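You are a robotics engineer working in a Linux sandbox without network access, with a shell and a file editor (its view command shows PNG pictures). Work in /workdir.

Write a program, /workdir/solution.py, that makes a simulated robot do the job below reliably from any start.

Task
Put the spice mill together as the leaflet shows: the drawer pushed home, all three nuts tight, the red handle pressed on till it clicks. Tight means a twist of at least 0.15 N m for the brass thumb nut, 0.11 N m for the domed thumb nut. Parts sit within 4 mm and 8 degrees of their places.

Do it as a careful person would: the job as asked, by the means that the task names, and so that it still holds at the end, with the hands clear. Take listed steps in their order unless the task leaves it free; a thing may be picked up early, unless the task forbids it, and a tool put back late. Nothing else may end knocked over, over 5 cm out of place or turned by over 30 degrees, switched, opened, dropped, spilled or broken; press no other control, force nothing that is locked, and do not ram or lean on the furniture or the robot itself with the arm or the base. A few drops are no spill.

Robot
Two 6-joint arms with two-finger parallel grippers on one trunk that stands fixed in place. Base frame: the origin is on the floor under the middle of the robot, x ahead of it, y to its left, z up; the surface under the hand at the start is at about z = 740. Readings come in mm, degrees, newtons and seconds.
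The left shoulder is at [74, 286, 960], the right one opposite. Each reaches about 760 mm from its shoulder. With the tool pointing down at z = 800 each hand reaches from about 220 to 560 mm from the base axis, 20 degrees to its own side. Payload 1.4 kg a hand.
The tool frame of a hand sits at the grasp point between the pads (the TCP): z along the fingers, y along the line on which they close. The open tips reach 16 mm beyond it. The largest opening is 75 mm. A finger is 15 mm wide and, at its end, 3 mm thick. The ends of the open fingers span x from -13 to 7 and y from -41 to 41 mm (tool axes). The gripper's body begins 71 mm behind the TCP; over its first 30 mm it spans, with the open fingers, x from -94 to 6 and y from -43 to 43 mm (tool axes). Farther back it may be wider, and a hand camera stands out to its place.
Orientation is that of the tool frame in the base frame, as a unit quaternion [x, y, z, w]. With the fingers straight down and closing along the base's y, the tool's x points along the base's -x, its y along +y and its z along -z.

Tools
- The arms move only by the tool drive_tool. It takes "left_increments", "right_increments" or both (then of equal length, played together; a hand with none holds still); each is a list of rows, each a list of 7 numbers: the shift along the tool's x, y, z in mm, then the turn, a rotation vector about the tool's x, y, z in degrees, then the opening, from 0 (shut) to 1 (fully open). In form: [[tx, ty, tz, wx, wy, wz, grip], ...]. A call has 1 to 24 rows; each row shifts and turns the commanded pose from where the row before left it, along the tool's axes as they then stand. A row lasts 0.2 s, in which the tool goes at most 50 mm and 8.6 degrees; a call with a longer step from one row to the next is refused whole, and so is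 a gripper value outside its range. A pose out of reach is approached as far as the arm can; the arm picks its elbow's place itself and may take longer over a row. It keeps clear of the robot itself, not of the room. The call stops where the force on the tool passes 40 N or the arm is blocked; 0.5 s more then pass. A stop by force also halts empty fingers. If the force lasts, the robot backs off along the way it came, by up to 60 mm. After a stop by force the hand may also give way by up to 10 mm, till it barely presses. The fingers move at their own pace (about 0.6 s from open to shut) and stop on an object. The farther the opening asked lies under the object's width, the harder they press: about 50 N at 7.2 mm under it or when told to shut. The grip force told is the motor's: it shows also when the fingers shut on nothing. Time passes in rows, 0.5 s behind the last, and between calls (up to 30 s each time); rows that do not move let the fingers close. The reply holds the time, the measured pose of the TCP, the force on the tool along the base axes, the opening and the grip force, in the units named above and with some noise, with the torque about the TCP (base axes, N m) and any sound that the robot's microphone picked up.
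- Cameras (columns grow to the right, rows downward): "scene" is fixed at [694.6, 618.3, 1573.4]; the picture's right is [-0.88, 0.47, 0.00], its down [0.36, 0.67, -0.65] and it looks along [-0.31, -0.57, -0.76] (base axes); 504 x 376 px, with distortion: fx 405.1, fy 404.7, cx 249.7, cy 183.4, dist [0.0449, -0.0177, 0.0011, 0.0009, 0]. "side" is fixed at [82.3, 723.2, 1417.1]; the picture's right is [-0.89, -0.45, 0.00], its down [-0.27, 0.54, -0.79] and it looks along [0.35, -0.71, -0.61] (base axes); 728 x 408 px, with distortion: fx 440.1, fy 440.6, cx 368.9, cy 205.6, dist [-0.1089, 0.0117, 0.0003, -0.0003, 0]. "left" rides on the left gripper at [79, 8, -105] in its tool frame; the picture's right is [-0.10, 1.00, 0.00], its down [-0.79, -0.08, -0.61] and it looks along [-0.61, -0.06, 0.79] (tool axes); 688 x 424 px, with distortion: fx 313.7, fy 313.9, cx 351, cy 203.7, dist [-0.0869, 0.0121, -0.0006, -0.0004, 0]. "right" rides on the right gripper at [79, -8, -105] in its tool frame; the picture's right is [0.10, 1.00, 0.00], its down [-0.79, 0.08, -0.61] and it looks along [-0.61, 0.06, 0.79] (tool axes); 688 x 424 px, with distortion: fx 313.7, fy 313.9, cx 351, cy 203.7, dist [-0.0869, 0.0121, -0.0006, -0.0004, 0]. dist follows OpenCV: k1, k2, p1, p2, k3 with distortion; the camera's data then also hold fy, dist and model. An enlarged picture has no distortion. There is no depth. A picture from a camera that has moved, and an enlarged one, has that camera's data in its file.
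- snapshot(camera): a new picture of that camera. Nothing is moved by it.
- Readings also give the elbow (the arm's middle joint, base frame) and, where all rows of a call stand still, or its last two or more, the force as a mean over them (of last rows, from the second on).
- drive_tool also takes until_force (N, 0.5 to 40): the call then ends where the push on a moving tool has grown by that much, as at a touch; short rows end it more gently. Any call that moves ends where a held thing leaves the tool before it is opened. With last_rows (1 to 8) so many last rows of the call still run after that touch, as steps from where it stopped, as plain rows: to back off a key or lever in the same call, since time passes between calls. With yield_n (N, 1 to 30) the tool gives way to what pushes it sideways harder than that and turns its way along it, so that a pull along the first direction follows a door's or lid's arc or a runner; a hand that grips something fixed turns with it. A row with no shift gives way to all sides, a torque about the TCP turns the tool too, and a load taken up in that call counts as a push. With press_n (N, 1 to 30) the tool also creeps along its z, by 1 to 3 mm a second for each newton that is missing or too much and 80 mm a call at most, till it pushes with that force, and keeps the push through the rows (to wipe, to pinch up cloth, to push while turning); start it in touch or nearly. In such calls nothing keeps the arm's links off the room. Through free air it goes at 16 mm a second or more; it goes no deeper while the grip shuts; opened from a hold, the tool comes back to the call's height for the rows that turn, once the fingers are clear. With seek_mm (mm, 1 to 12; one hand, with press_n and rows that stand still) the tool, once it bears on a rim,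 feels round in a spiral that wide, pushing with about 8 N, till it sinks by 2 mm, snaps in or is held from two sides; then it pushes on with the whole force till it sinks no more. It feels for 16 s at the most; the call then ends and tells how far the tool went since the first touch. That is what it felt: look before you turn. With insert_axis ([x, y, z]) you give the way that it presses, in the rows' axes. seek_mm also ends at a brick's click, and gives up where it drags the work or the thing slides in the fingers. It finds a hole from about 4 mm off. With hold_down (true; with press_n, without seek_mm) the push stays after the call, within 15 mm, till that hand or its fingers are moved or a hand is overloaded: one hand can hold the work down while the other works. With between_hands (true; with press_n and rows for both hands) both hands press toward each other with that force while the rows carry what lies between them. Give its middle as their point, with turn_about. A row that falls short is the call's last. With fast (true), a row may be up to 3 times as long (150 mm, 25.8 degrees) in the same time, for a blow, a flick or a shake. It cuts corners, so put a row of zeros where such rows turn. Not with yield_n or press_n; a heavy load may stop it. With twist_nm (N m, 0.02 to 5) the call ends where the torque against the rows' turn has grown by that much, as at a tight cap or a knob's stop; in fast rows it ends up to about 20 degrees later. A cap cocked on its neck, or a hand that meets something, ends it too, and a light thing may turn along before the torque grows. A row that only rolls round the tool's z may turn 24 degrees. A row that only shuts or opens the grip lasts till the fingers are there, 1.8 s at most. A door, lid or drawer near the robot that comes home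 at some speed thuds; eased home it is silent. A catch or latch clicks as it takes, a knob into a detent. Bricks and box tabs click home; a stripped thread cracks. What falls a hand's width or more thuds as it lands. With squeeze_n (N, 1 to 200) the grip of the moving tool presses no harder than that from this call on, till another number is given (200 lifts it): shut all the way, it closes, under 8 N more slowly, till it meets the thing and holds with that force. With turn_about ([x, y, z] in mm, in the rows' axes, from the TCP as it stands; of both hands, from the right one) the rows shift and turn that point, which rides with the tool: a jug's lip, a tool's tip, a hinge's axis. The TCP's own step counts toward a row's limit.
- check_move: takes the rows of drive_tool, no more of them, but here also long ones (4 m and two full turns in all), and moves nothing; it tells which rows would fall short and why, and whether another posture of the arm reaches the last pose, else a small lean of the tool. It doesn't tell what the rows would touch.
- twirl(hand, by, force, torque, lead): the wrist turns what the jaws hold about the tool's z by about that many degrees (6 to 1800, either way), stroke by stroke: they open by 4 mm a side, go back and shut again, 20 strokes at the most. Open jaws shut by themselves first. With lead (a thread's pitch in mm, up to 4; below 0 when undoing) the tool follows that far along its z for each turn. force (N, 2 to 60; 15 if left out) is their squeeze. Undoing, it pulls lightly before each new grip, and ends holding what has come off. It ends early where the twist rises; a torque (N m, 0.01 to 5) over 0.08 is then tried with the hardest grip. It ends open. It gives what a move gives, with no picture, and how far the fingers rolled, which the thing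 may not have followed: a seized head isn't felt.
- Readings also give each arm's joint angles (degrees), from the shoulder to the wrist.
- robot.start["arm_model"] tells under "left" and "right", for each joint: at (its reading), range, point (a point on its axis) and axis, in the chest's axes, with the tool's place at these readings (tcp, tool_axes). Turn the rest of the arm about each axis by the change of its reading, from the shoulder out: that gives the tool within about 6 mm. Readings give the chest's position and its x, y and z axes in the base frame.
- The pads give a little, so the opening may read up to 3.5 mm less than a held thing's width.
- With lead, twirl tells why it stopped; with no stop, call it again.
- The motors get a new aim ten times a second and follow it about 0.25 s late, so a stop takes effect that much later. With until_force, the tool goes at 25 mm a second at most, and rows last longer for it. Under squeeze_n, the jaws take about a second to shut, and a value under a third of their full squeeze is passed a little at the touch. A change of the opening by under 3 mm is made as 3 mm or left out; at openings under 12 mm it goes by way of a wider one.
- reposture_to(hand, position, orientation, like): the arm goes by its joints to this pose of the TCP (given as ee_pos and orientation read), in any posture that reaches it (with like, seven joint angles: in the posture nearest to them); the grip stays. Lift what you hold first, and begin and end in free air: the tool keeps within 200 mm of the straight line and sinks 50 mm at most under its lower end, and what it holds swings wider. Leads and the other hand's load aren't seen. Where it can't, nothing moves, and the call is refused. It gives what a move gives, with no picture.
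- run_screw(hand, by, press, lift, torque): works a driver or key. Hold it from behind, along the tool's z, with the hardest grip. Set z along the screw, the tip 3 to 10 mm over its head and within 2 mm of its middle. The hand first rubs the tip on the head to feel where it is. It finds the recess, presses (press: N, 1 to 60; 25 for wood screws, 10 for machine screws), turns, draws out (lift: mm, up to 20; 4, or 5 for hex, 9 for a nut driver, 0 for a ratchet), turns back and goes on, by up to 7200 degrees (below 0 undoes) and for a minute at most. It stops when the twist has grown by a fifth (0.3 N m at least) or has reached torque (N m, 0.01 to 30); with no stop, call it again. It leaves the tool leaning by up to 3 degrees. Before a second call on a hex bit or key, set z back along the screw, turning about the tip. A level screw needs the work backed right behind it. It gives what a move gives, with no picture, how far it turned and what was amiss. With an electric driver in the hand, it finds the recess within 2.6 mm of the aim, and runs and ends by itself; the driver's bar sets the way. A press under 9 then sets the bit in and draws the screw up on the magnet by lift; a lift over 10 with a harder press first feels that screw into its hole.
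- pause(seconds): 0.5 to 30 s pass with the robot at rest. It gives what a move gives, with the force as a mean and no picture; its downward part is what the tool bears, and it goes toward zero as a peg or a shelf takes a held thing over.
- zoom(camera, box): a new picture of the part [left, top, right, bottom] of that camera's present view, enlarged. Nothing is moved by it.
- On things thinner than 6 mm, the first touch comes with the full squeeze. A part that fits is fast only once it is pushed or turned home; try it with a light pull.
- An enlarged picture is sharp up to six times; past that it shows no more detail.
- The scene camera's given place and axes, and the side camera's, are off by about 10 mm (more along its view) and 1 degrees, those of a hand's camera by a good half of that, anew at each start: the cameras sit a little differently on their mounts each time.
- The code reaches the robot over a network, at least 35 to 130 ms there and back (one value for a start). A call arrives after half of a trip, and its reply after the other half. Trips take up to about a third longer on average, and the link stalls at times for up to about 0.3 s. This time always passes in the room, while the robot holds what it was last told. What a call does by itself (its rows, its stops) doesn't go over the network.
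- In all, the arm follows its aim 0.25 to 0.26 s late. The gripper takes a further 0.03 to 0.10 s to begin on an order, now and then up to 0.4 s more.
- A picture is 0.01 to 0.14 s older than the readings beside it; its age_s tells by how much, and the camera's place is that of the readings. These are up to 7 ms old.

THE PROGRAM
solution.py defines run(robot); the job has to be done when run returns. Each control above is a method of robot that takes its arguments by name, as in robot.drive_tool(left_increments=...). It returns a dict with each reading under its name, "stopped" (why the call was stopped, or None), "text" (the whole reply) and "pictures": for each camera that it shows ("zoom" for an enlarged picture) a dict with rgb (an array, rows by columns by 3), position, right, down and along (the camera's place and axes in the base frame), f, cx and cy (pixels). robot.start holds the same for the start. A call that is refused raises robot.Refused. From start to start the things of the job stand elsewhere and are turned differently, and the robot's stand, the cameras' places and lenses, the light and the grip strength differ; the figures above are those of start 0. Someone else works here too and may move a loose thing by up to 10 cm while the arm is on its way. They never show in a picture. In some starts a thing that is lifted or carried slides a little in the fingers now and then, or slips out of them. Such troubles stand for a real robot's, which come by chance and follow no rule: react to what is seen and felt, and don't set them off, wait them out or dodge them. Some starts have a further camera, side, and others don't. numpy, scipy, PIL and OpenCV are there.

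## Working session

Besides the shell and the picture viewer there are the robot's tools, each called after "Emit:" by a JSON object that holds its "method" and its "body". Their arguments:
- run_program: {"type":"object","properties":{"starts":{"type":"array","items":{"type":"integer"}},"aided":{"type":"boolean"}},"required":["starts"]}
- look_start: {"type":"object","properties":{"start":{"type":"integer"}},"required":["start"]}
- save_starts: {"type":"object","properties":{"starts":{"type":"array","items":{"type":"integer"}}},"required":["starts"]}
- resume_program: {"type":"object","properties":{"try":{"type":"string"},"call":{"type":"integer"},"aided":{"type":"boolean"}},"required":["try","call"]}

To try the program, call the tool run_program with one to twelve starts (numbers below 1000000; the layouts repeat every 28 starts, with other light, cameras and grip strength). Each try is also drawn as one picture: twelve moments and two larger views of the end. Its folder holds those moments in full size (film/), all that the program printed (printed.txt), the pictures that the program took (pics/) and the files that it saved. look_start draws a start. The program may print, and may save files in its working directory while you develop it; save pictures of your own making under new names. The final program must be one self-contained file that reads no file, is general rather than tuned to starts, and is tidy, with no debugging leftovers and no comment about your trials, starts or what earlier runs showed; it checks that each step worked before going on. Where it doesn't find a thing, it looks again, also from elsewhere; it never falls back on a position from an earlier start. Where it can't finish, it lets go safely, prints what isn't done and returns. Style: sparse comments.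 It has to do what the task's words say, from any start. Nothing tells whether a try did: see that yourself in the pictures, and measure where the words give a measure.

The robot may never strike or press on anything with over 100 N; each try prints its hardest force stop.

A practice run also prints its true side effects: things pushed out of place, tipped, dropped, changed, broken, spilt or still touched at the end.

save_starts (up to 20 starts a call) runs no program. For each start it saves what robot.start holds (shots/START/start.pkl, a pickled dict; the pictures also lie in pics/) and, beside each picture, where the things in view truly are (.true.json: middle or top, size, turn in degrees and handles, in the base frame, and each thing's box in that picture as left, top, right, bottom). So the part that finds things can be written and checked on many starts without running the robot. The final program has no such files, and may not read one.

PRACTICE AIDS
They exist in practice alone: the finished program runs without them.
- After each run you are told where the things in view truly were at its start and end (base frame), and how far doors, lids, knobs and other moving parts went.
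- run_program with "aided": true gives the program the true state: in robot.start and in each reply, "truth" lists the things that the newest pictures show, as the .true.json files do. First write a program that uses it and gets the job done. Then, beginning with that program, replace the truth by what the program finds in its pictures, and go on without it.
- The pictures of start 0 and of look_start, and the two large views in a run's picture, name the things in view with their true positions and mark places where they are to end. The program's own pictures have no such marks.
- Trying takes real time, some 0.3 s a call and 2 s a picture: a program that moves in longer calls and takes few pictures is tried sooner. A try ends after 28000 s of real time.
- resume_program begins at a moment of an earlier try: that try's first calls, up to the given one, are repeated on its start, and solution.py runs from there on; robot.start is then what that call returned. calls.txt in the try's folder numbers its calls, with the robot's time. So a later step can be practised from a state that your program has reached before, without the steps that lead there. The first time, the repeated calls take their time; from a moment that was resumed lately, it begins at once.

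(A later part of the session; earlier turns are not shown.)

```bash
cd /workdir; cat src/g_handle.py src/d_shapes.py
```

```text
# ---------------------------------------------------------------- taking and putting parts

def spun(pose, like):
    """The pose, turned about its own z to come closest to another."""
    R = pose[:3, :3].T @ like[:3, :3]
    return pose @ turn(z=np.degrees(np.arctan2(R[1, 0] - R[0, 1], R[0, 0] + R[1, 1])))


class Handler(Lookout):
    """Moves parts about."""

    def pick(self, part, option, lift):
        """Takes a part. Tells whether it did: it does not if the part is not quite where it was thought to be."""
        hand, grip = option.hand, option.grip
        self.use(hand)
        part.pose, hand.grip = option.pose, min(grip.width + 12, 75) / 75
        self.travel(hand, moved(option.tool, HOVER * UP))
        if part is self.body:
            self.sight_mill(hand.look(part.corners(part.pose)))
        else:
            self.inspect(hand, part)
        tool = (spun(part.pose, option.pose) if part.spin else part.pose) @ grip.pose
        if norm(tool[:3, 3] - option.tool[:3, 3]) > 7 or norm(rotvec(inv(tool) @ option.tool)) > 8:
            return False
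        hand.line(moved(tool, 14 * UP))
        hand.line(tool, 5)
        hand.settle(tool, swing=2.5, tries=2)
        if not hand.pinch(grip.width):
            note('missed', hand.width, (inv(tool) @ hand.pose)[:3, 3])
            self.let_go(hand, grip.width + 12)
            self.lose(part, part.middle)
            raise Trouble('the fingers missed the %s' % part.name)
        note('pick', part.name, hand.name, grip.lean, 'off', (inv(tool) @ hand.pose)[:3, 3], 'width', hand.width)
        hand.part, hand.held, hand.taken = part, hand.width, option._replace(tool=tool, pose=tool @ inv(grip.pose))
        hand.load = frame((inv(hand.pose) @ tool)[:3, 3] * (1, 0, 1)) @ inv(grip.pose)
        if lift:
            hand.bear(-part.weight, part.middle)
            hand.line(moved(hand.pose, lift * UP), 10)
        return True

    def keep(self, hand):
        """Makes sure that the hand still has its part."""
        if hand.width < hand.held - 3:
            raise Trouble('the %s slipped out of the fingers' % hand.part.name)

    def let_go(self, hand, width, rise=HOVER):
        hand.bears, hand.borne, hand.trim = 0.0, 0.0, np.zeros(6)
        hand.drive([hand.kin.inverse(hand.reading)], False)
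        hand.fingers(width)
        hand.part = None
        hand.rise(rise)

    def put_down(self, option):
        hand = option.hand
        part = hand.part
        self.travel(hand, moved(option.tool, HOVER * UP))
        self.keep(hand)
        self.sight_load(hand, hand.look(part.corners(hand.pose @ hand.load)))
        pose = spun(option.pose, hand.pose @ hand.load) if part.spin else option.pose
        tool = pose @ inv(hand.load)
        if hand.slack(tool) < 0 or self.gap(tool, NOTHING, hand.width, hand.width + 12) < 0:
            pose = option.tool @ hand.load
            tool = moved(option.tool, UP * max((self.rested(part, pose) - pose)[2, 3], 0))
        hand.line(moved(tool, 8 * UP), 12)
        hand.bear(0.3 - part.weight)
        hand.line(moved(tool, -2 * UP), 3)
        pose = hand.pose @ hand.load
        note('put down', part.name, hand.name, option.grip.lean, (hand.pose - tool)[:3, 3], hand.force)
        self.let_go(hand, hand.width + 12)
        if pose[2, 2] > 0.7:
            pose = spun(standing(pose[:3, 3]), pose)
        part.pose = option.pose if option is hand.taken else self.rested(part, pose)

    def fetch(self, part, goals, lift=HOVER):
        """Gets a part into a hand, by way of other grips where needed, and returns the goal that this grip can reach.
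        Without goals, it puts the part out of the way."""
        for _ in range(8):
            take, put, last = self.route(part, goals)
            note('route', part.name, take.hand.name, take.grip.lean, take.cost, put.cost, last, put.pose[:3, 3], put.pose[2, 2])
            if self.pick(part, take, lift):
                if last:
                    return put
                self.put_down(put)
                lift = HOVER
                if goals is None:
                    return None
        raise Trouble('the %s could not be got hold of' % part.name)

    def line_up(self, hand, seat, like, offset, first=False):
        """Looks at the held part and the mill and returns the tool pose that holds the part off its seat by the offset."""
        self.keep(hand)
        held = hand.part.corners(hand.pose @ hand.load)
        view = hand.look(np.r_[held, held - unit(self.body.pose[:3, :3] @ offset) * (35 if first else 20)], 22 if first else 10)
        self.sight_load(hand, view, 1.0 if first else 0.5)
        self.sight_mill(view, 3.0 if first else 1.0)
        DEBUG(view, [(hand.part.shape, view.tool @ hand.load), (Shape(*[p.mesh for p in self.mill()]), np.eye(4))], 'line up ' + hand.part.name)
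        return self.aim_at(hand, seat, like, offset)

    def aim_at(self, hand, seat, like, offset):
        pose = self.body.pose @ frame(offset) @ seat
        return (spun(pose, like @ hand.load) if hand.part.spin else pose) @ inv(hand.load)

    def off_seat(self, hand, seat):
        """Where the held part is, as seen from its seat, in the mill's axes."""
        return (inv(self.body.pose) @ hand.pose @ hand.load)[:3, 3] - seat[:3, 3]

    def approach(self, hand, seat, like, entry):
        """Brings the held part to rest just above the place where it meets the mill."""
        tool = self.line_up(hand, seat, like, (entry + 3.5) * UP, True)
        hand.line(tool, 6)
        for _ in range(3):
            hand.settle(tool, 0.5)
            tool = self.line_up(hand, seat, like, (entry + 3.5) * UP)
            note('above', self.off_seat(hand, seat))
            if norm(self.off_seat(hand, seat)[:2]) < 0.7:
                break

    def sink(self, hand, seat, like, height):
        """Lowers the held part along the mill's axis to a height above its seat, feeling round if it catches."""
        weight = hand.part.weight
        for radius in (2.5, 5.0, None):
            hand.bear(-weight)
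            hand.line(self.aim_at(hand, seat, like, (height - 2) * UP), 3)
            top = self.off_seat(hand, seat)[2]
            note('sink', height, self.off_seat(hand, seat))
            if top < height + 1.8 or radius is None:
                return top < height + 1.8
            hand.bear(1.5 - weight)
            circle = [radius * min(k / 8, 1, (22 - k) / 3) * direction(45 * k) + UP * top for k in range(1, 23)]
            hand.drive([hand.reach(self.aim_at(hand, seat, like, offset)) for offset in circle])
            note('wiggle', radius, self.off_seat(hand, seat), hand.force)
            if self.off_seat(hand, seat)[2] < height + 1.8:
                return True

    def recover(self):
        """Gets the hands free and clear after a trouble, and finds what has gone missing."""
        self.blocked = NOTHING
        for hand in self.hands:
            hand.press(-hand.part.weight if hand.part else 0)
            if hand.part and hand.width < hand.held - 3:
                self.lose(hand.part, hand.pose[:3, 3])
                hand.part = None
            if hand.squeezes and hand.part in (None, self.body):
                self.let_go(hand, hand.width + 12, 70)
            elif hand.pose[2, 3] < 965:
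                hand.rise(70)
        if self.boards:
            self.find(self.body)
            for hand in self.hands:
                if hand.part:
                    self.use(hand)
                    self.put_down(hand.taken)
            for part in self.parts.values():
                if part.pose is None and part.last is not None:
                    self.search(part)


# ---------------------------------------------------------------- the gripper and the parts

FINGER = np.array([(-70, -90, 2.5, 24), (-50.1, -61.4, 2.5, 23.86), (-30, -46.9, 2.2, 15.61), (-10.4, -28.5, 0.58, 7.64), (16, -6.4, 0, 2.84)])
HOUSINGS = np.array([((-94, -45, -120), (7, 45, -59)), ((-80, -36, -150), (-8, 36, -120)), ((-134, -90, -230), (46, 90, -140)),
                     ((66, -25, -131), (103, 25, -93)), ((-14, -15, -135), (70, 15, -105))], float)
HALF_HOUSINGS = np.ptp(HOUSINGS, axis=1)[..., None] / 2
AROUND = range(0, 360, 15)
LEANS = (-20, -10, 0, 10, 18, 26, 34, 42, 46, 49)
SIDEWAYS = (-90, -60, -50, 50, 60, 75, 90)
UNDER = (-120, -105, -75, 55, 105, 120, 128, 135)


def finger_pair(width):
    rings = np.array([[(6, inner, z), (6, outer, z), (3 + back / 2, outer, z), (back, inner + 2, z), (back, inner, z)]
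                      for z, back, inner, outer in FINGER]) + (0, width / 2, 0)
    return solid(rings), solid(rings[:, ::-1] * (1, -1, 1))


def gripper(width):
    return Shape(*finger_pair(width), block((-94, 7), (-45, 45), (-100, -59)))


def gripper_distance(P, shut, opened):
    """Least distance of points (columns, in the tool frame) from the hand, with the fingers anywhere between two widths."""
    x, y, z = P
    back, outer = np.interp(z, FINGER[:, 0], FINGER[:, 1]), np.interp(z, FINGER[:, 0], FINGER[:, 3])
    finger = np.max([z - 16, -80 - z, x - 6, 0.77 * (back - x), shut / 2 - abs(y), 0.93 * (abs(y) - opened / 2 - outer)], axis=0)
    return min(finger.min(initial=25), (np.abs(P - HOUSINGS.mean(1)[..., None]) - HALF_HOUSINGS).max(1).min(initial=25))


@functools.lru_cache(8)
def gripper_corners(width):
    tips = [(x, side * (width / 2 + y), z) for z, back, inner, outer in FINGER[[0, 4]] for x in (back, 6) for y in (0, outer) for side in (1, -1)]
    return np.array(tips + [corner for box in HOUSINGS for corner in itertools.product(*box.T)])


def surface_points(piece, spacing=4.0):
    points, faces = piece
    a, b, c = points[faces.T]
    size = np.cumsum(np.linalg.norm(np.cross(b - a, c - a), axis=1) / 2 + 1e-9)
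    chosen = np.searchsorted(size, np.arange(0, size[-1], spacing ** 2))
    shares = np.random.default_rng(0).dirichlet((0.6, 0.6, 0.6), len(chosen))
    return np.einsum('nk,nkj->nj', shares, points[faces[chosen]])


def disc_profile(inner, outer, height, inside, outside):
    """A ring with chamfers of the given sizes."""
    lower = [(inner, inside), (inner + inside, 0), (outer - outside, 0), (outer, outside)]
    return lower + [(r, height - z) for r, z in lower[::-1]]


def peg(radius, low, high, T):
    return lathe([(0, low), (radius, low), (radius, high - 0.8), (radius - 0.8, high), (0, high)], T, 14)


def rim(radius, height, T=np.eye(4)):
    """The edge of a hole in a flat top."""
    return lathe([(radius, height), (radius + 0.01, height), (radius, height + 0.02)], T)


Grip = collections.namedtuple('Grip', 'pose width lean')


def grips(point, width, floor, beyond=5.0, yaws=AROUND, leans=LEANS):
    """Tool poses that pinch a part at a point, with the tips past it but above the floor."""
    found = []
    for yaw, lean in itertools.product(yaws, leans):
        room = (point[2] - floor - 6.2 * abs(np.sin(np.radians(lean)))) / np.cos(np.radians(min(abs(lean), 85)))
        found.append(Grip(pointing(point, yaw, lean) @ shift(z=np.clip(room, 1.5, beyond) - 16), width, lean))
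    return found


def round_grips(height, width, floor, beyond, length):
    """Grips across a round part from all sides, and from end to end, for when it lies."""
    ends = [Grip(shift(z=length / 2) @ turn(z=yaw) @ turn(x=side * 90) @ shift(z=min(beyond, width / 5) - 16), length, side * 180)
            for yaw in range(0, 360, 6) for side in (1, -1)]
    return grips((0, 0, height), width, floor, beyond, leans=LEANS + SIDEWAYS + UNDER) + ends


# Colours as the logarithms of green, of red over green and of blue over green.
WALNUT, PINE, STEEL, IRON = (4.1, 0.34, -0.29), (4.55, 0.25, -0.36), (4.5, 0.08, -0.1), (3.75, 0.01, -0.02)
BRASS, WHITE, RED, GREEN, CREAM = (4.45, 0.28, -1.04), (4.95, 0.05, -0.09), (3.9, 0.95, -0.11), (4.6, -0.12, -0.19), (5.1, 0.08, -0.12)


class Part:
    """A thing of the job. Its origin is at the foot of its axis; once it is on the mill, seat is its pose there."""

    def __init__(self, name, pieces, colour, weight=0.0, grips=(), spin=True, flips=False):
        self.name, self.shape, self.colour, self.weight = name, Shape(*pieces), colour, weight
        self.grips, self.spin, self.flips = grips, spin, flips
        self.cloud = surface_points(self.shape.at(np.eye(4)))
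        self.box = np.array([self.shape.points.min(0), self.shape.points.max(0)])
        self.height, self.radius = self.box[1, 2], np.linalg.norm(self.shape.points[:, :2], axis=1).max()
        self.pose = self.seat = self.last = None

    @property
    def middle(self):
        return apply(self.pose, self.box.mean(0))

    @property
    def mesh(self):
        return self.shape.at(self.pose)

    def corners(self, T):
        return apply(T, list(itertools.product(*self.box.T)))


STUDS = (shift(-54, 54), shift(54, -54))
CRANK = shift(z=147) @ turn(z=-90)
DROOPING = CRANK @ shift(11) @ turn(y=3) @ shift(-11)
PIN = shift(88)
HANDLE = PIN @ shift(z=5)
DRAWER = shift(-62.2, 0, 12)


def make_parts():
    turns = (np.eye(4), turn(z=180))
    body = [block((-64, 72), (-72, 72), (0, 12), 2), block((-70.2, 70.2), (-70.2, 70.2), (66, 76), 6.5),
            block((-62.2, 62), (47.4, 61.8), (12, 66)), block((-62.2, 62), (-61.8, -47.4), (12, 66)),
            block((50, 61.9), (-47.4, 47.4), (12, 66)), rim(20.5, 76), *(peg(2.85, 76, 100.2, T) for T in STUDS)]
    drawer = [block((-7.7, 0), (-52.8, 52.8), (0, 41.3), 1),
              block((0, 100.2), (-46.1, 46.1), (0, 2, 33.4, 35, 36, 36, 35, 33.4, 4.4), 3, (1, 0, 0, 0.4, 1.8, 3.5, 4.9, 5.3, 5.3)),
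              lathe([(0, 0), (4.7, 0), (4.7, 6.3), (8.8, 9.2), (8.8, 18.7), (7.3, 20.2), (0, 20.2)], shift(-7.7, 0, 21.2) @ turn(y=-90), 16)]
    hopper = [lathe([(25.5, 0), (31.05, 0), (31.05, 13), (29.2, 13), (41.9, 35.8), (38.8, 35.8), (25.5, 13)], sides=36),
              lathe([(4.2, 34.5), (10.1, 34.5), (10.1, 49.3), (9.4, 50), (5.7, 50), (4.2, 48.5)], sides=20),
              *(block((9, 41), (-4, 4), (34.4, 38.2), T=T) for T in turns), *(block((28, 88), (-12.05, 12.05), (0, 3.5), 6.3, T=T) for T in turns),
              *(rim(3.55, 3.5, T @ shift(76.4)) for T in turns)]
    crank = [lathe([(4.1, 0), (11.03, 0), (11.03, 15.1), (10.33, 15.8), (5.05, 15.8), (4.1, 14.85)]), block((8, 95.8), (-6.7, 6.7), (0, 5), 1),
             peg(2.92, 5, 23.6, PIN)]
    ring = [(14.7, 0), (19, 0), (20, 1), (20, 16), (24.5, 16), (24.5, 27), (23.5, 28), (18.95, 28), (14.7, 15.8)]
    spindle = [(0, 0), (3, 0), (3, 10), (13.5, 10), (8, 29.3), (3.93, 29.3), (3.93, 109.7), (2.85, 110.4), (2.85, 122.8), (2.05, 123.6), (0, 123.6)]
    nut = [(3.3, 0), (7.7, 0), (7.7, 7.3), (11.25, 7.3), (11.25, 19.3), (11, 20), (4.16, 20), (3.3, 19.15)]
    wheel = [(4.47, 0), (16.7, 0), (16.7, 8.55), (16.58, 9), (5.28, 9), (4.47, 8.2)]
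    dome = [(3.2, 0.8), (4.05, 0), (10.4, 0), (10.9, 0.5), (10.9, 13.7), (10.65, 13.9), (10, 16.7), (8.05, 19.7), (4.8, 22), (0, 23), (0, 10), (3.2, 10)]
    handle = [(3, 1.5), (4.5, 0), (8.9, 0), (12.92, 10), (13, 18), (11.96, 26), (7.85, 31.2), (4, 32.6), (0, 33), (0, 19), (3, 19)]
    walls = [g for y in (43.5, -43.5) for g in grips((45, y, 30), 5.3, 0, 10, (0, 180))]
    walls += grips((-1.2, -20, 33), 13, 0, 8, (90,)) + grips((-1.2, 20, 33), 13, 0, 8, (270,))
    ledges = [g for y in (45.3, -45.3) for g in grips((0, y, 72), 49.7, 0, 6, (0, 180))]
    washer = [lathe(disc_profile(3.55, 10.5, 3, 0.6, 0.5))]
    flat = [Grip(pointing((0, 0, 1), yaw, lean) @ shift(-min(lean / 3, 4), 0, -16), 21, lean) for yaw in AROUND for lean in (1, 12, 24)]
    parts = [Part('body', body, WALNUT, 0, ledges, spin=False),
             Part('spindle', [lathe(spindle, sides=16)], STEEL, 1.05, grips((0, 0, 98), 7.9, 0, 12) + grips((0, 0, 80), 7.9, 0, 3, leans=SIDEWAYS + UNDER)),
             Part('crank', crank, IRON, 0.8, grips((0, 0, 12), 22, 6, 6), spin=False),
             *(Part(which + ' washer', washer, STEEL, 0.07, grips((0, 0, 2), 21, -2.5, 3) + flat, flips=True) for which in ('first', 'second')),
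             Part('hopper', hopper, IRON, 3, grips((0, 0, 46), 20.2, 39.5, 7), spin=False),
             Part('drawer', drawer, PINE, 1, walls, spin=False),
             Part('wheel', [lathe(wheel, sides=36)], BRASS, 0.6, round_grips(6, 33.6, 1.8, 4.2, 9), flips=True),
             *(Part(which + ' brass nut', [lathe(nut)], BRASS, 0.5, round_grips(14, 22.8, 6, 6, 20)) for which in ('first', 'second')),
             Part('handle', [lathe(handle, sides=24)], RED, 0.15, round_grips(16, 26, 2, 7, 33)),
             Part('spacer', [lathe(disc_profile(4.42, 8.02, 12, 0.82, 0.5))], WHITE, 0.02, round_grips(7.5, 16, 2, 4, 12), flips=True),
             Part('ring burr', [lathe(ring, sides=36)], STEEL, 1.5, round_grips(23.5, 49, 17.5, 6, 28)),
             Part('domed nut', [lathe(dome)], STEEL, 0.5, round_grips(9, 22, 2.5, 5.5, 23))]
    parts[0].cloud = parts[0].cloud[np.hypot(*parts[0].cloud.T[:2]) > 20.4]
    return {part.name: part for part in parts}
```

```bash
cd /workdir; cat src/a_core.py
```

```text
"""Assembles the spice mill. Lengths are in mm, angles in degrees, poses are 4x4 matrices."""
import collections
import functools
import itertools

import cv2
import numpy as np
from scipy.spatial import cKDTree

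TABLE = 740.0
UP = np.array([0.0, 0.0, 1.0])


class Trouble(Exception):
    """A step did not work out."""


# ---------------------------------------------------------------- geometry

def rot(v):
    return cv2.Rodrigues(np.radians(np.asarray(v, float)))[0]


def rotvec(R):
    return np.degrees(cv2.Rodrigues(np.ascontiguousarray(R[:3, :3]))[0].ravel())


def frame(p=(0, 0, 0), R=None):
    T = np.eye(4)
    T[:3, 3] = p
    if R is not None:
        T[:3, :3] = R
    return T


def shift(x=0.0, y=0.0, z=0.0):
    return frame((x, y, z))


def turn(x=0.0, y=0.0, z=0.0):
    return frame(R=rot((x, y, z)))


def twist(x):
    return frame(x[:3], rot(x[3:]))


def inv(T):
    return frame(-T[:3, :3].T @ T[:3, 3], T[:3, :3].T)


def apply(T, P):
    return np.asarray(P, float) @ T[:3, :3].T + T[:3, 3]


def moved(T, d):
    return frame(T[:3, 3] + d, T[:3, :3])


def blend(A, B, t):
    return frame(A[:3, 3] + t * (B[:3, 3] - A[:3, 3]), A[:3, :3] @ rot(t * rotvec(A[:3, :3].T @ B[:3, :3])))


def norm(v):
    return float(np.linalg.norm(v))


def unit(v):
    return np.asarray(v, float) / np.maximum(np.linalg.norm(v, axis=-1, keepdims=True), 1e-9)


def wrap(a, period=360.0):
    return (a + period / 2) % period - period / 2


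def heading(v):
    return float(np.degrees(np.arctan2(v[1], v[0])))


def direction(a):
    return np.array([np.cos(np.radians(a)), np.sin(np.radians(a)), 0.0])


def angle(u, v):
    return float(np.degrees(np.arccos(np.clip(unit(u) @ unit(v), -1, 1))))


def standing(p, yaw=0.0):
    return frame(p, rot((0, 0, yaw)))


def level(pose, height):
    """The pose, set upright at a height."""
    return standing((*pose[:2, 3], height), heading(pose[:2, 0] + (pose[1, 1], -pose[0, 1])))


def pointing(p, yaw, lean=0.0):
    """Tool pose with the fingers down, leaning towards yaw; the camera is on the other side."""
    return frame(p, rot((0, 0, yaw)) @ rot((0, 180 - lean, 0)))


def quaternion_matrix(q):
    v, s = np.array(q[:3], float), norm(q[:3])
    return rot(unit(v) * np.degrees(2 * np.arctan2(s, q[3])))


class Kinematics:
    """Closed-form model of one arm. Angles: azimuth, shoulder, elbow, wrist pitch, wrist yaw, roll."""

    def __init__(self, model, chest):
        point, at = np.array(model['point']) + chest, model['at']
        self.sign = np.sign(model['axis'][0][2])
        self.base = np.array([*point[0, :2], point[1, 2]])
        self.out = norm(point[1, :2] - point[0, :2])
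        self.upper, self.fore = norm(point[3] - point[1]), norm(point[4] - point[3])
        self.bend = at[1] + at[3] - angle(point[4] - point[3], UP)
        link = direction(self.sign * at[0]) * np.sin(np.radians(sum(at[1:5]))) + UP * np.cos(np.radians(sum(at[1:5])))
        self.link = (point[5] - point[4]) @ link
        self.tcp = np.array(model['tool_axes']) @ (np.array(model['tcp']) + chest - point[4] - self.link * link)
        self.tcp[1] = 0.0
        ends = np.array(model['range'])[[0, 1, 3, 4, 5, 6]] - np.array([0, 0, 0, 0, 90, 0])[:, None]
        self.limits = np.sort(ends * np.array([self.sign, 1, 1, 1, self.sign, self.sign])[:, None], axis=1)

    def plane(self, a):
        """Elbow, wrist pitch axis and wrist centre as (outwards, up) from the base."""
        t = np.radians([a[1], a[1] + a[2] - self.bend, a[1] + a[2] + a[3]])
        steps = np.c_[np.sin(t), np.cos(t)] * np.array([[self.upper], [self.fore], [self.link]])
        return np.cumsum(steps, axis=0) + (self.out, 0)

    def forward(self, a):
        r, z = self.plane(a)[2]
        R = rot((0, 0, a[0])) @ rot((0, a[1] + a[2] + a[3], 0)) @ rot((a[4], 0, 0)) @ rot((0, 0, a[5]))
        return frame(self.base + r * direction(a[0]) + z * UP + R @ self.tcp, R)

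    def inverse(self, T):
        w = T[:3, 3] - T[:3, :3] @ self.tcp - self.base
        azimuth = heading(w)
        R = rot((0, 0, -azimuth)) @ T[:3, :3]
        pitch = np.arctan2(R[0, 2], R[2, 2]) % (2 * np.pi)
        r, z = norm(w[:2]) - self.out - self.link * np.sin(pitch), w[2] - self.link * np.cos(pitch)
        c = (r * r + z * z - self.upper ** 2 - self.fore ** 2) / (2 * self.upper * self.fore)
        if abs(c) > 1:
            return None
        elbow = np.arccos(c)
        shoulder = np.arctan2(r, z) - np.arctan2(self.fore * np.sin(elbow), self.upper + self.fore * c)
        shoulder, elbow, pitch, yaw, roll = np.degrees(
            [shoulder, elbow, pitch, -np.arcsin(np.clip(R[1, 2], -1, 1)), np.arctan2(R[1, 0], R[1, 1])])
        return np.array([azimuth, shoulder, elbow + self.bend, pitch - shoulder - elbow - self.bend, yaw, roll])

    def slack(self, a):
        """Degrees to the nearest joint limit or to a stretched elbow."""
        return min((a - self.limits[:, 0]).min(), (self.limits[:, 1] - a).min(), a[2] - self.bend - 18)

    def levers(self, a):
        """Levers by which the arm's weight bends its joints."""
        elbow, pitch, wrist = self.plane(a)[:, 0]
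        pitch_sine, yaw_sine = np.sin(np.radians([a[1] + a[2] + a[3], a[4]]))
        hand = wrist + 45 * pitch_sine
        sideways = yaw_sine * np.cos(np.radians(a[1] + a[2] + a[3]))
        return np.array([0, (elbow + pitch - 500) / 500, (hand - elbow - 250) / 250, (hand - pitch) / 100, sideways, 0])


# ---------------------------------------------------------------- pictures

def gradient_tensor(image):
    """Squared relative colour gradient: its two doubled-angle parts and its size."""
    scale = 1 / (4 * (image.mean(2, keepdims=True) + 40))
    gx, gy = cv2.Sobel(image, -1, 1, 0) * scale, cv2.Sobel(image, -1, 0, 1) * scale
    return np.dstack([(gx * gx - gy * gy).sum(2), 2 * (gx * gy).sum(2), (gx * gx + gy * gy).sum(2)])


class View:
    """A picture and the pose of the camera that took it."""

    def __init__(self, picture):
        self.rgb = picture['rgb']
        self.size = np.array(self.rgb.shape[1::-1])
        self.f = np.array([picture['f'], picture.get('fy', picture['f'])])
        self.centre = np.array([picture['cx'], picture['cy']])
        self.dist = np.array(picture.get('dist', np.zeros(5)), float)
        u, _, vt = np.linalg.svd(np.array([picture['right'], picture['down'], picture['along']]).T)
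        self.pose = self.given = frame(picture['position'], u @ vt)
        self.blocks = []

    @functools.lru_cache(12)
    def level(self, k):
        """The smoothed picture, halved k times."""
        return cv2.pyrDown(self.level(k - 1)) if k else cv2.GaussianBlur(self.rgb.astype(np.float32), (0, 0), 0.7)

    @functools.lru_cache(6)
    def gradient(self, k):
        return gradient_tensor(self.level(k))

    def project(self, P):
        d = apply(inv(self.pose), P)
        ahead = d[..., 2:] > 1
        p = d[..., :2] / np.where(ahead, d[..., 2:], 1)
        r2 = (p * p).sum(-1, keepdims=True)
        if self.dist.any():
            k1, k2, p1, p2 = self.dist[:4]
            p = p * (1 + k1 * r2 + k2 * r2 * r2 + 2 * (p @ (p2, p1))[..., None]) + r2 * (p2, p1)
        return np.where(ahead & (r2 < 2.5), p * self.f + self.centre, -1e4)

    def rays(self, uv):
        """Directions in the camera's own axes."""
        p = (np.asarray(uv, float).reshape(-1, 1, 2) - self.centre) / self.f
        p = cv2.undistortPointsIter(p, np.eye(3), self.dist, None, None, (3, 30, 1e-7))[:, 0]
        return np.c_[p, np.ones(len(p))]

    def inside(self, uv, margin=0):
        return ((uv >= margin) & (uv <= self.size - 1 - margin)).all(-1)

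    def clear(self, margin):
        """Mask of the pixels that lie at least so far from the gripper."""
        uv = np.mgrid[:self.size[1]:4, :self.size[0]:4][::-1].transpose(1, 2, 0) + 1.5
        covered = hidden(self.pose[:3, 3], apply(self.pose, 400 * self.rays(uv)), self.blocks).reshape(uv.shape[:2])
        return cv2.erode(cv2.resize(np.uint8(~covered), self.size), np.ones((2 * margin + 1,) * 2))

    def sample(self, image, uv):
        return cv2.remap(image, uv.astype(np.float32), None, cv2.INTER_LINEAR, borderMode=cv2.BORDER_REPLICATE)


# ---------------------------------------------------------------- one hand

SOFTNESS = np.array([0.72, 0.72, 0.72, 5.5, 5.5, 5.5])  # degrees for each N m
FRICTION = np.array([0.16, 0.27, 0.26, 0.22, 0.13, 0.15])  # degrees by which a moving joint trails


class Hand:
    """One arm with its gripper and camera. Poses going in and out are true ones, not readings."""

    def __init__(self, robot, name):
        self.robot, self.name, self.reply = robot, name, robot.start
        self.kin = Kinematics(robot.start['arm_model'][name], np.array(robot.start['chest position']))
        self.offsets = np.zeros(6)
        self.sag = np.zeros(6)
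        self.root = self.tip = np.eye(4)
        self.lens = View(robot.start['pictures'][name])
        self.camera = self.nominal = inv(self.reading) @ self.lens.given
        self.lead, self.trim, self.lever = np.zeros(6), np.zeros(6), np.zeros(3)
        self.restart()
        self.grip, self.bears, self.held, self.heard = 1.0, 0.0, 0.0, ''
        self.part = self.load = self.taken = self.other = None

    @property
    def reading(self):
        return frame(self.reply[self.name + '_ee_pos'], quaternion_matrix(self.reply[self.name + '_orientation']))

    @property
    def pose(self):
        return self.true(self.reading)

    @property
    def width(self):
        return self.reply[self.name + '_grip_width']

    @property
    def force(self):
        return np.array(self.reply[self.name + '_contact_force'])

    @property
    def squeezes(self):
        return self.reply[self.name + '_finger_force'] > 10

    def true(self, reading, play=0.0):
        a = self.kin.inverse(reading)
        return reading if a is None else self.pose_at(a + (0, 0, 0, 0, play, 0))

    def pose_at(self, a):
        return self.root @ self.kin.forward(a + self.offsets + self.sag * self.kin.levers(a)) @ self.tip

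    def angles(self, T):
        """The joint readings at which the tool is truly at T, or None."""
        a = self.kin.inverse(inv(self.root) @ T @ inv(self.tip))
        return None if a is None else a - self.offsets - self.sag * self.kin.levers(a - self.offsets)

    def slack(self, T):
        a = self.angles(T)
        return -99.0 if a is None else self.kin.slack(a)

    def reach(self, T):
        a = self.angles(T)
        if a is None:
            raise Trouble('a pose is out of the %s arm\'s reach' % self.name)
        return a

    def give(self, a):
        """How far the soft joints are bent by the force that the hand bears."""
        heights = np.array([apply(self.kin.forward(a + e), self.lever)[2] for e in (np.zeros(6), *np.eye(6) * 0.1)])
        return self.trim + SOFTNESS * np.degrees((heights[1:] - heights[0]) * 10) * self.borne / 1000

    def drive(self, path, lead=True, grips=None, **options):
        """Plays one row for each set of joint angles, allowing for friction and load."""
        rows, most = [], 20 if options.get('fast') else 8.4
        for a, self.grip in zip(path, grips or [self.grip] * len(path)):
            self.lead = np.clip(self.lead + 2 * (a - self.goal), -FRICTION, FRICTION) * lead
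            self.borne += np.clip(self.bears - self.borne, -2, 2)
            self.goal, aim = a, self.kin.forward(a + self.lead - self.give(a))
            step = inv(self.aim) @ aim
            for k in range(int(max(norm(step[:3, 3]) / 48, norm(rotvec(step)) / most)) + 1, 0, -1):
                between = blend(self.aim, aim, 1 / k)
                step, self.aim = inv(self.aim) @ between, between
                rows.append([*map(float, step[:3, 3]), *map(float, rotvec(step)), float(self.grip)])
        for k in range(0, len(rows), 24):
            self.reply = self.robot.drive_tool(**{self.name + '_increments': rows[k:k + 24]}, **options)
            self.heard += str(self.reply.get('heard') or '')
            if self.reply['stopped']:
                self.other.reply = self.reply
                self.other.restart()
                self.restart()
                if 'twist_nm' in options:
                    return
                raise Trouble('the %s hand was %s' % (self.name, self.reply['stopped']))

    def restart(self):
        """Takes up the command where the robot has left it."""
        self.aim, self.borne = self.reading, 0.0
        self.goal = self.kin.inverse(self.aim)

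    def line(self, T, step=25.0):
        """Moves straight to T and eases into it."""
        start = self.pose_at(self.goal)
        count = int(max(norm(T[:3, 3] - start[:3, 3]) / step, norm(rotvec(inv(start) @ T)) / 7)) + 1
        shares = [*np.linspace(0, 1, count + 1)[1:-1], 1 - 0.3 / count, 1.0]
        self.drive([self.reach(blend(start, T, t)) for t in shares])

    def settle(self, T, tolerance=0.7, tries=3, swing=4.0):
        """Comes to rest at T. A dying sway shakes the joints out of their friction."""
        goal = self.reach(T)
        outwards = unit((T[:3, 3] - self.kin.base) * (1, 1, 0))
        sway = self.reach(moved(T, outwards * -1.1 + np.cross(UP, outwards) * 0.8 - UP * 0.3)) - goal
        for _ in range(tries):
            if norm(T[:3, 3] - self.pose[:3, 3]) < tolerance and norm(rotvec(inv(T) @ self.pose)) < 1:
                break
            self.drive([goal - sway * swing * k for k in (1, -0.82, 0.67, -0.55, 0.42, -0.32, 0.25, -0.15, 0.07, 0)], False)
            self.trim = np.clip(self.trim + 0.6 * (self.kin.inverse(self.reading) - goal), -1.5, 1.5)

    def bear(self, force=0.0, point=None):
        """From the next move on, allows for so much upward force at a point, which then rides with the tool."""
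        self.bears = force
        if point is not None:
            self.lever = apply(inv(self.pose), point)

    def press(self, force, point=None):
        """Bears down on what the hand holds or touches, or eases off, by degrees."""
        self.bear(force, point)
        self.drive([self.goal] * int(abs(force - self.borne) / 2 + 2.5))

    def fingers(self, width):
        self.grip = float(np.clip(width / 75, 0, 1))
        for _ in range(3):
            self.drive([self.goal] * 2)
            if self.squeezes if width == 0 else abs(self.width - 75 * self.grip) < 3:
                break

    def pinch(self, width):
        """Shuts the fingers. Tells whether they hold something of the given width."""
        self.fingers(0)
        return abs(self.width + 1 - width) < 3

    def look(self, points=None, pad=6.0):
        """Takes a picture, enlarged round the given points if there are any."""
        if points is None:
            picture = self.robot.snapshot(camera=self.name)['pictures'][self.name]
        else:
            self.lens.pose = self.pose @ self.camera
            uv = self.lens.project(points)
            reach = pad * self.lens.f[0] / norm(np.mean(points, axis=0) - self.lens.pose[:3, 3])
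            low, high = np.clip([uv.min(0) - reach, uv.max(0) + reach], 0, self.lens.size)
            half = self.lens.size / 2 * np.clip(((high - low) / self.lens.size).max(), 1 / 6, 0.98)
            middle = np.clip((low + high) / 2, half, self.lens.size - half)
            box = [int(round(v)) for v in (*(middle - half), *(middle + half))]
            picture = self.robot.zoom(camera=self.name, box=box)['pictures']['zoom']
        view = View(picture)
        view.hand, view.width, view.reading = self, self.width, view.given @ inv(self.nominal)
        return self.locate(view)

    def locate(self, view, pose=None):
        view.pose = self.true(view.reading) @ self.camera if pose is None else pose
        view.tool = view.pose @ inv(self.camera)
        view.blocks = [gripper(view.width).at(view.tool)]
        return view

    def ascent(self, a, height):
        """Joint angles on the way up to a height. The tool leans outwards only where it has to."""
        path = [a]
        while self.pose_at(a)[2, 3] < height and len(path) < 40:
            b = self.angles(moved(self.pose_at(a), 12 * UP))
            a = b if b is not None and self.kin.slack(b) > min(2, self.kin.slack(a)) else a - (0, 1.5, 0, 0, 0, 0)
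            path.append(a)
        return path

    def rise(self, by):
        self.drive(self.ascent(self.goal, self.pose_at(self.goal)[2, 3] + by - 6))

    def steps(self, path, size):
        """Joint angles along a path, so close that the tool goes no farther than size from one to the next."""
        found = []
        for a, b in zip(path, path[1:]):
            A, B = self.kin.forward(a), self.kin.forward(b)
            count = int(np.ceil(max(norm(B[:3, 3] - A[:3, 3]), 4.7 * np.abs(b - a).max(), 5 * norm(rotvec(inv(A) @ B))) / size))
            found += [a + (b - a) * (k + 1) / count for k in range(count)]
        return found

    def swing(self, path):
        """Moves through a list of joint angles."""
        way = [self.goal]
        way += self.steps(way + path, 38) or path[-1:]
        way.insert(-1, 0.3 * way[-2] + 0.7 * way[-1])
        self.drive(way[1:])
```

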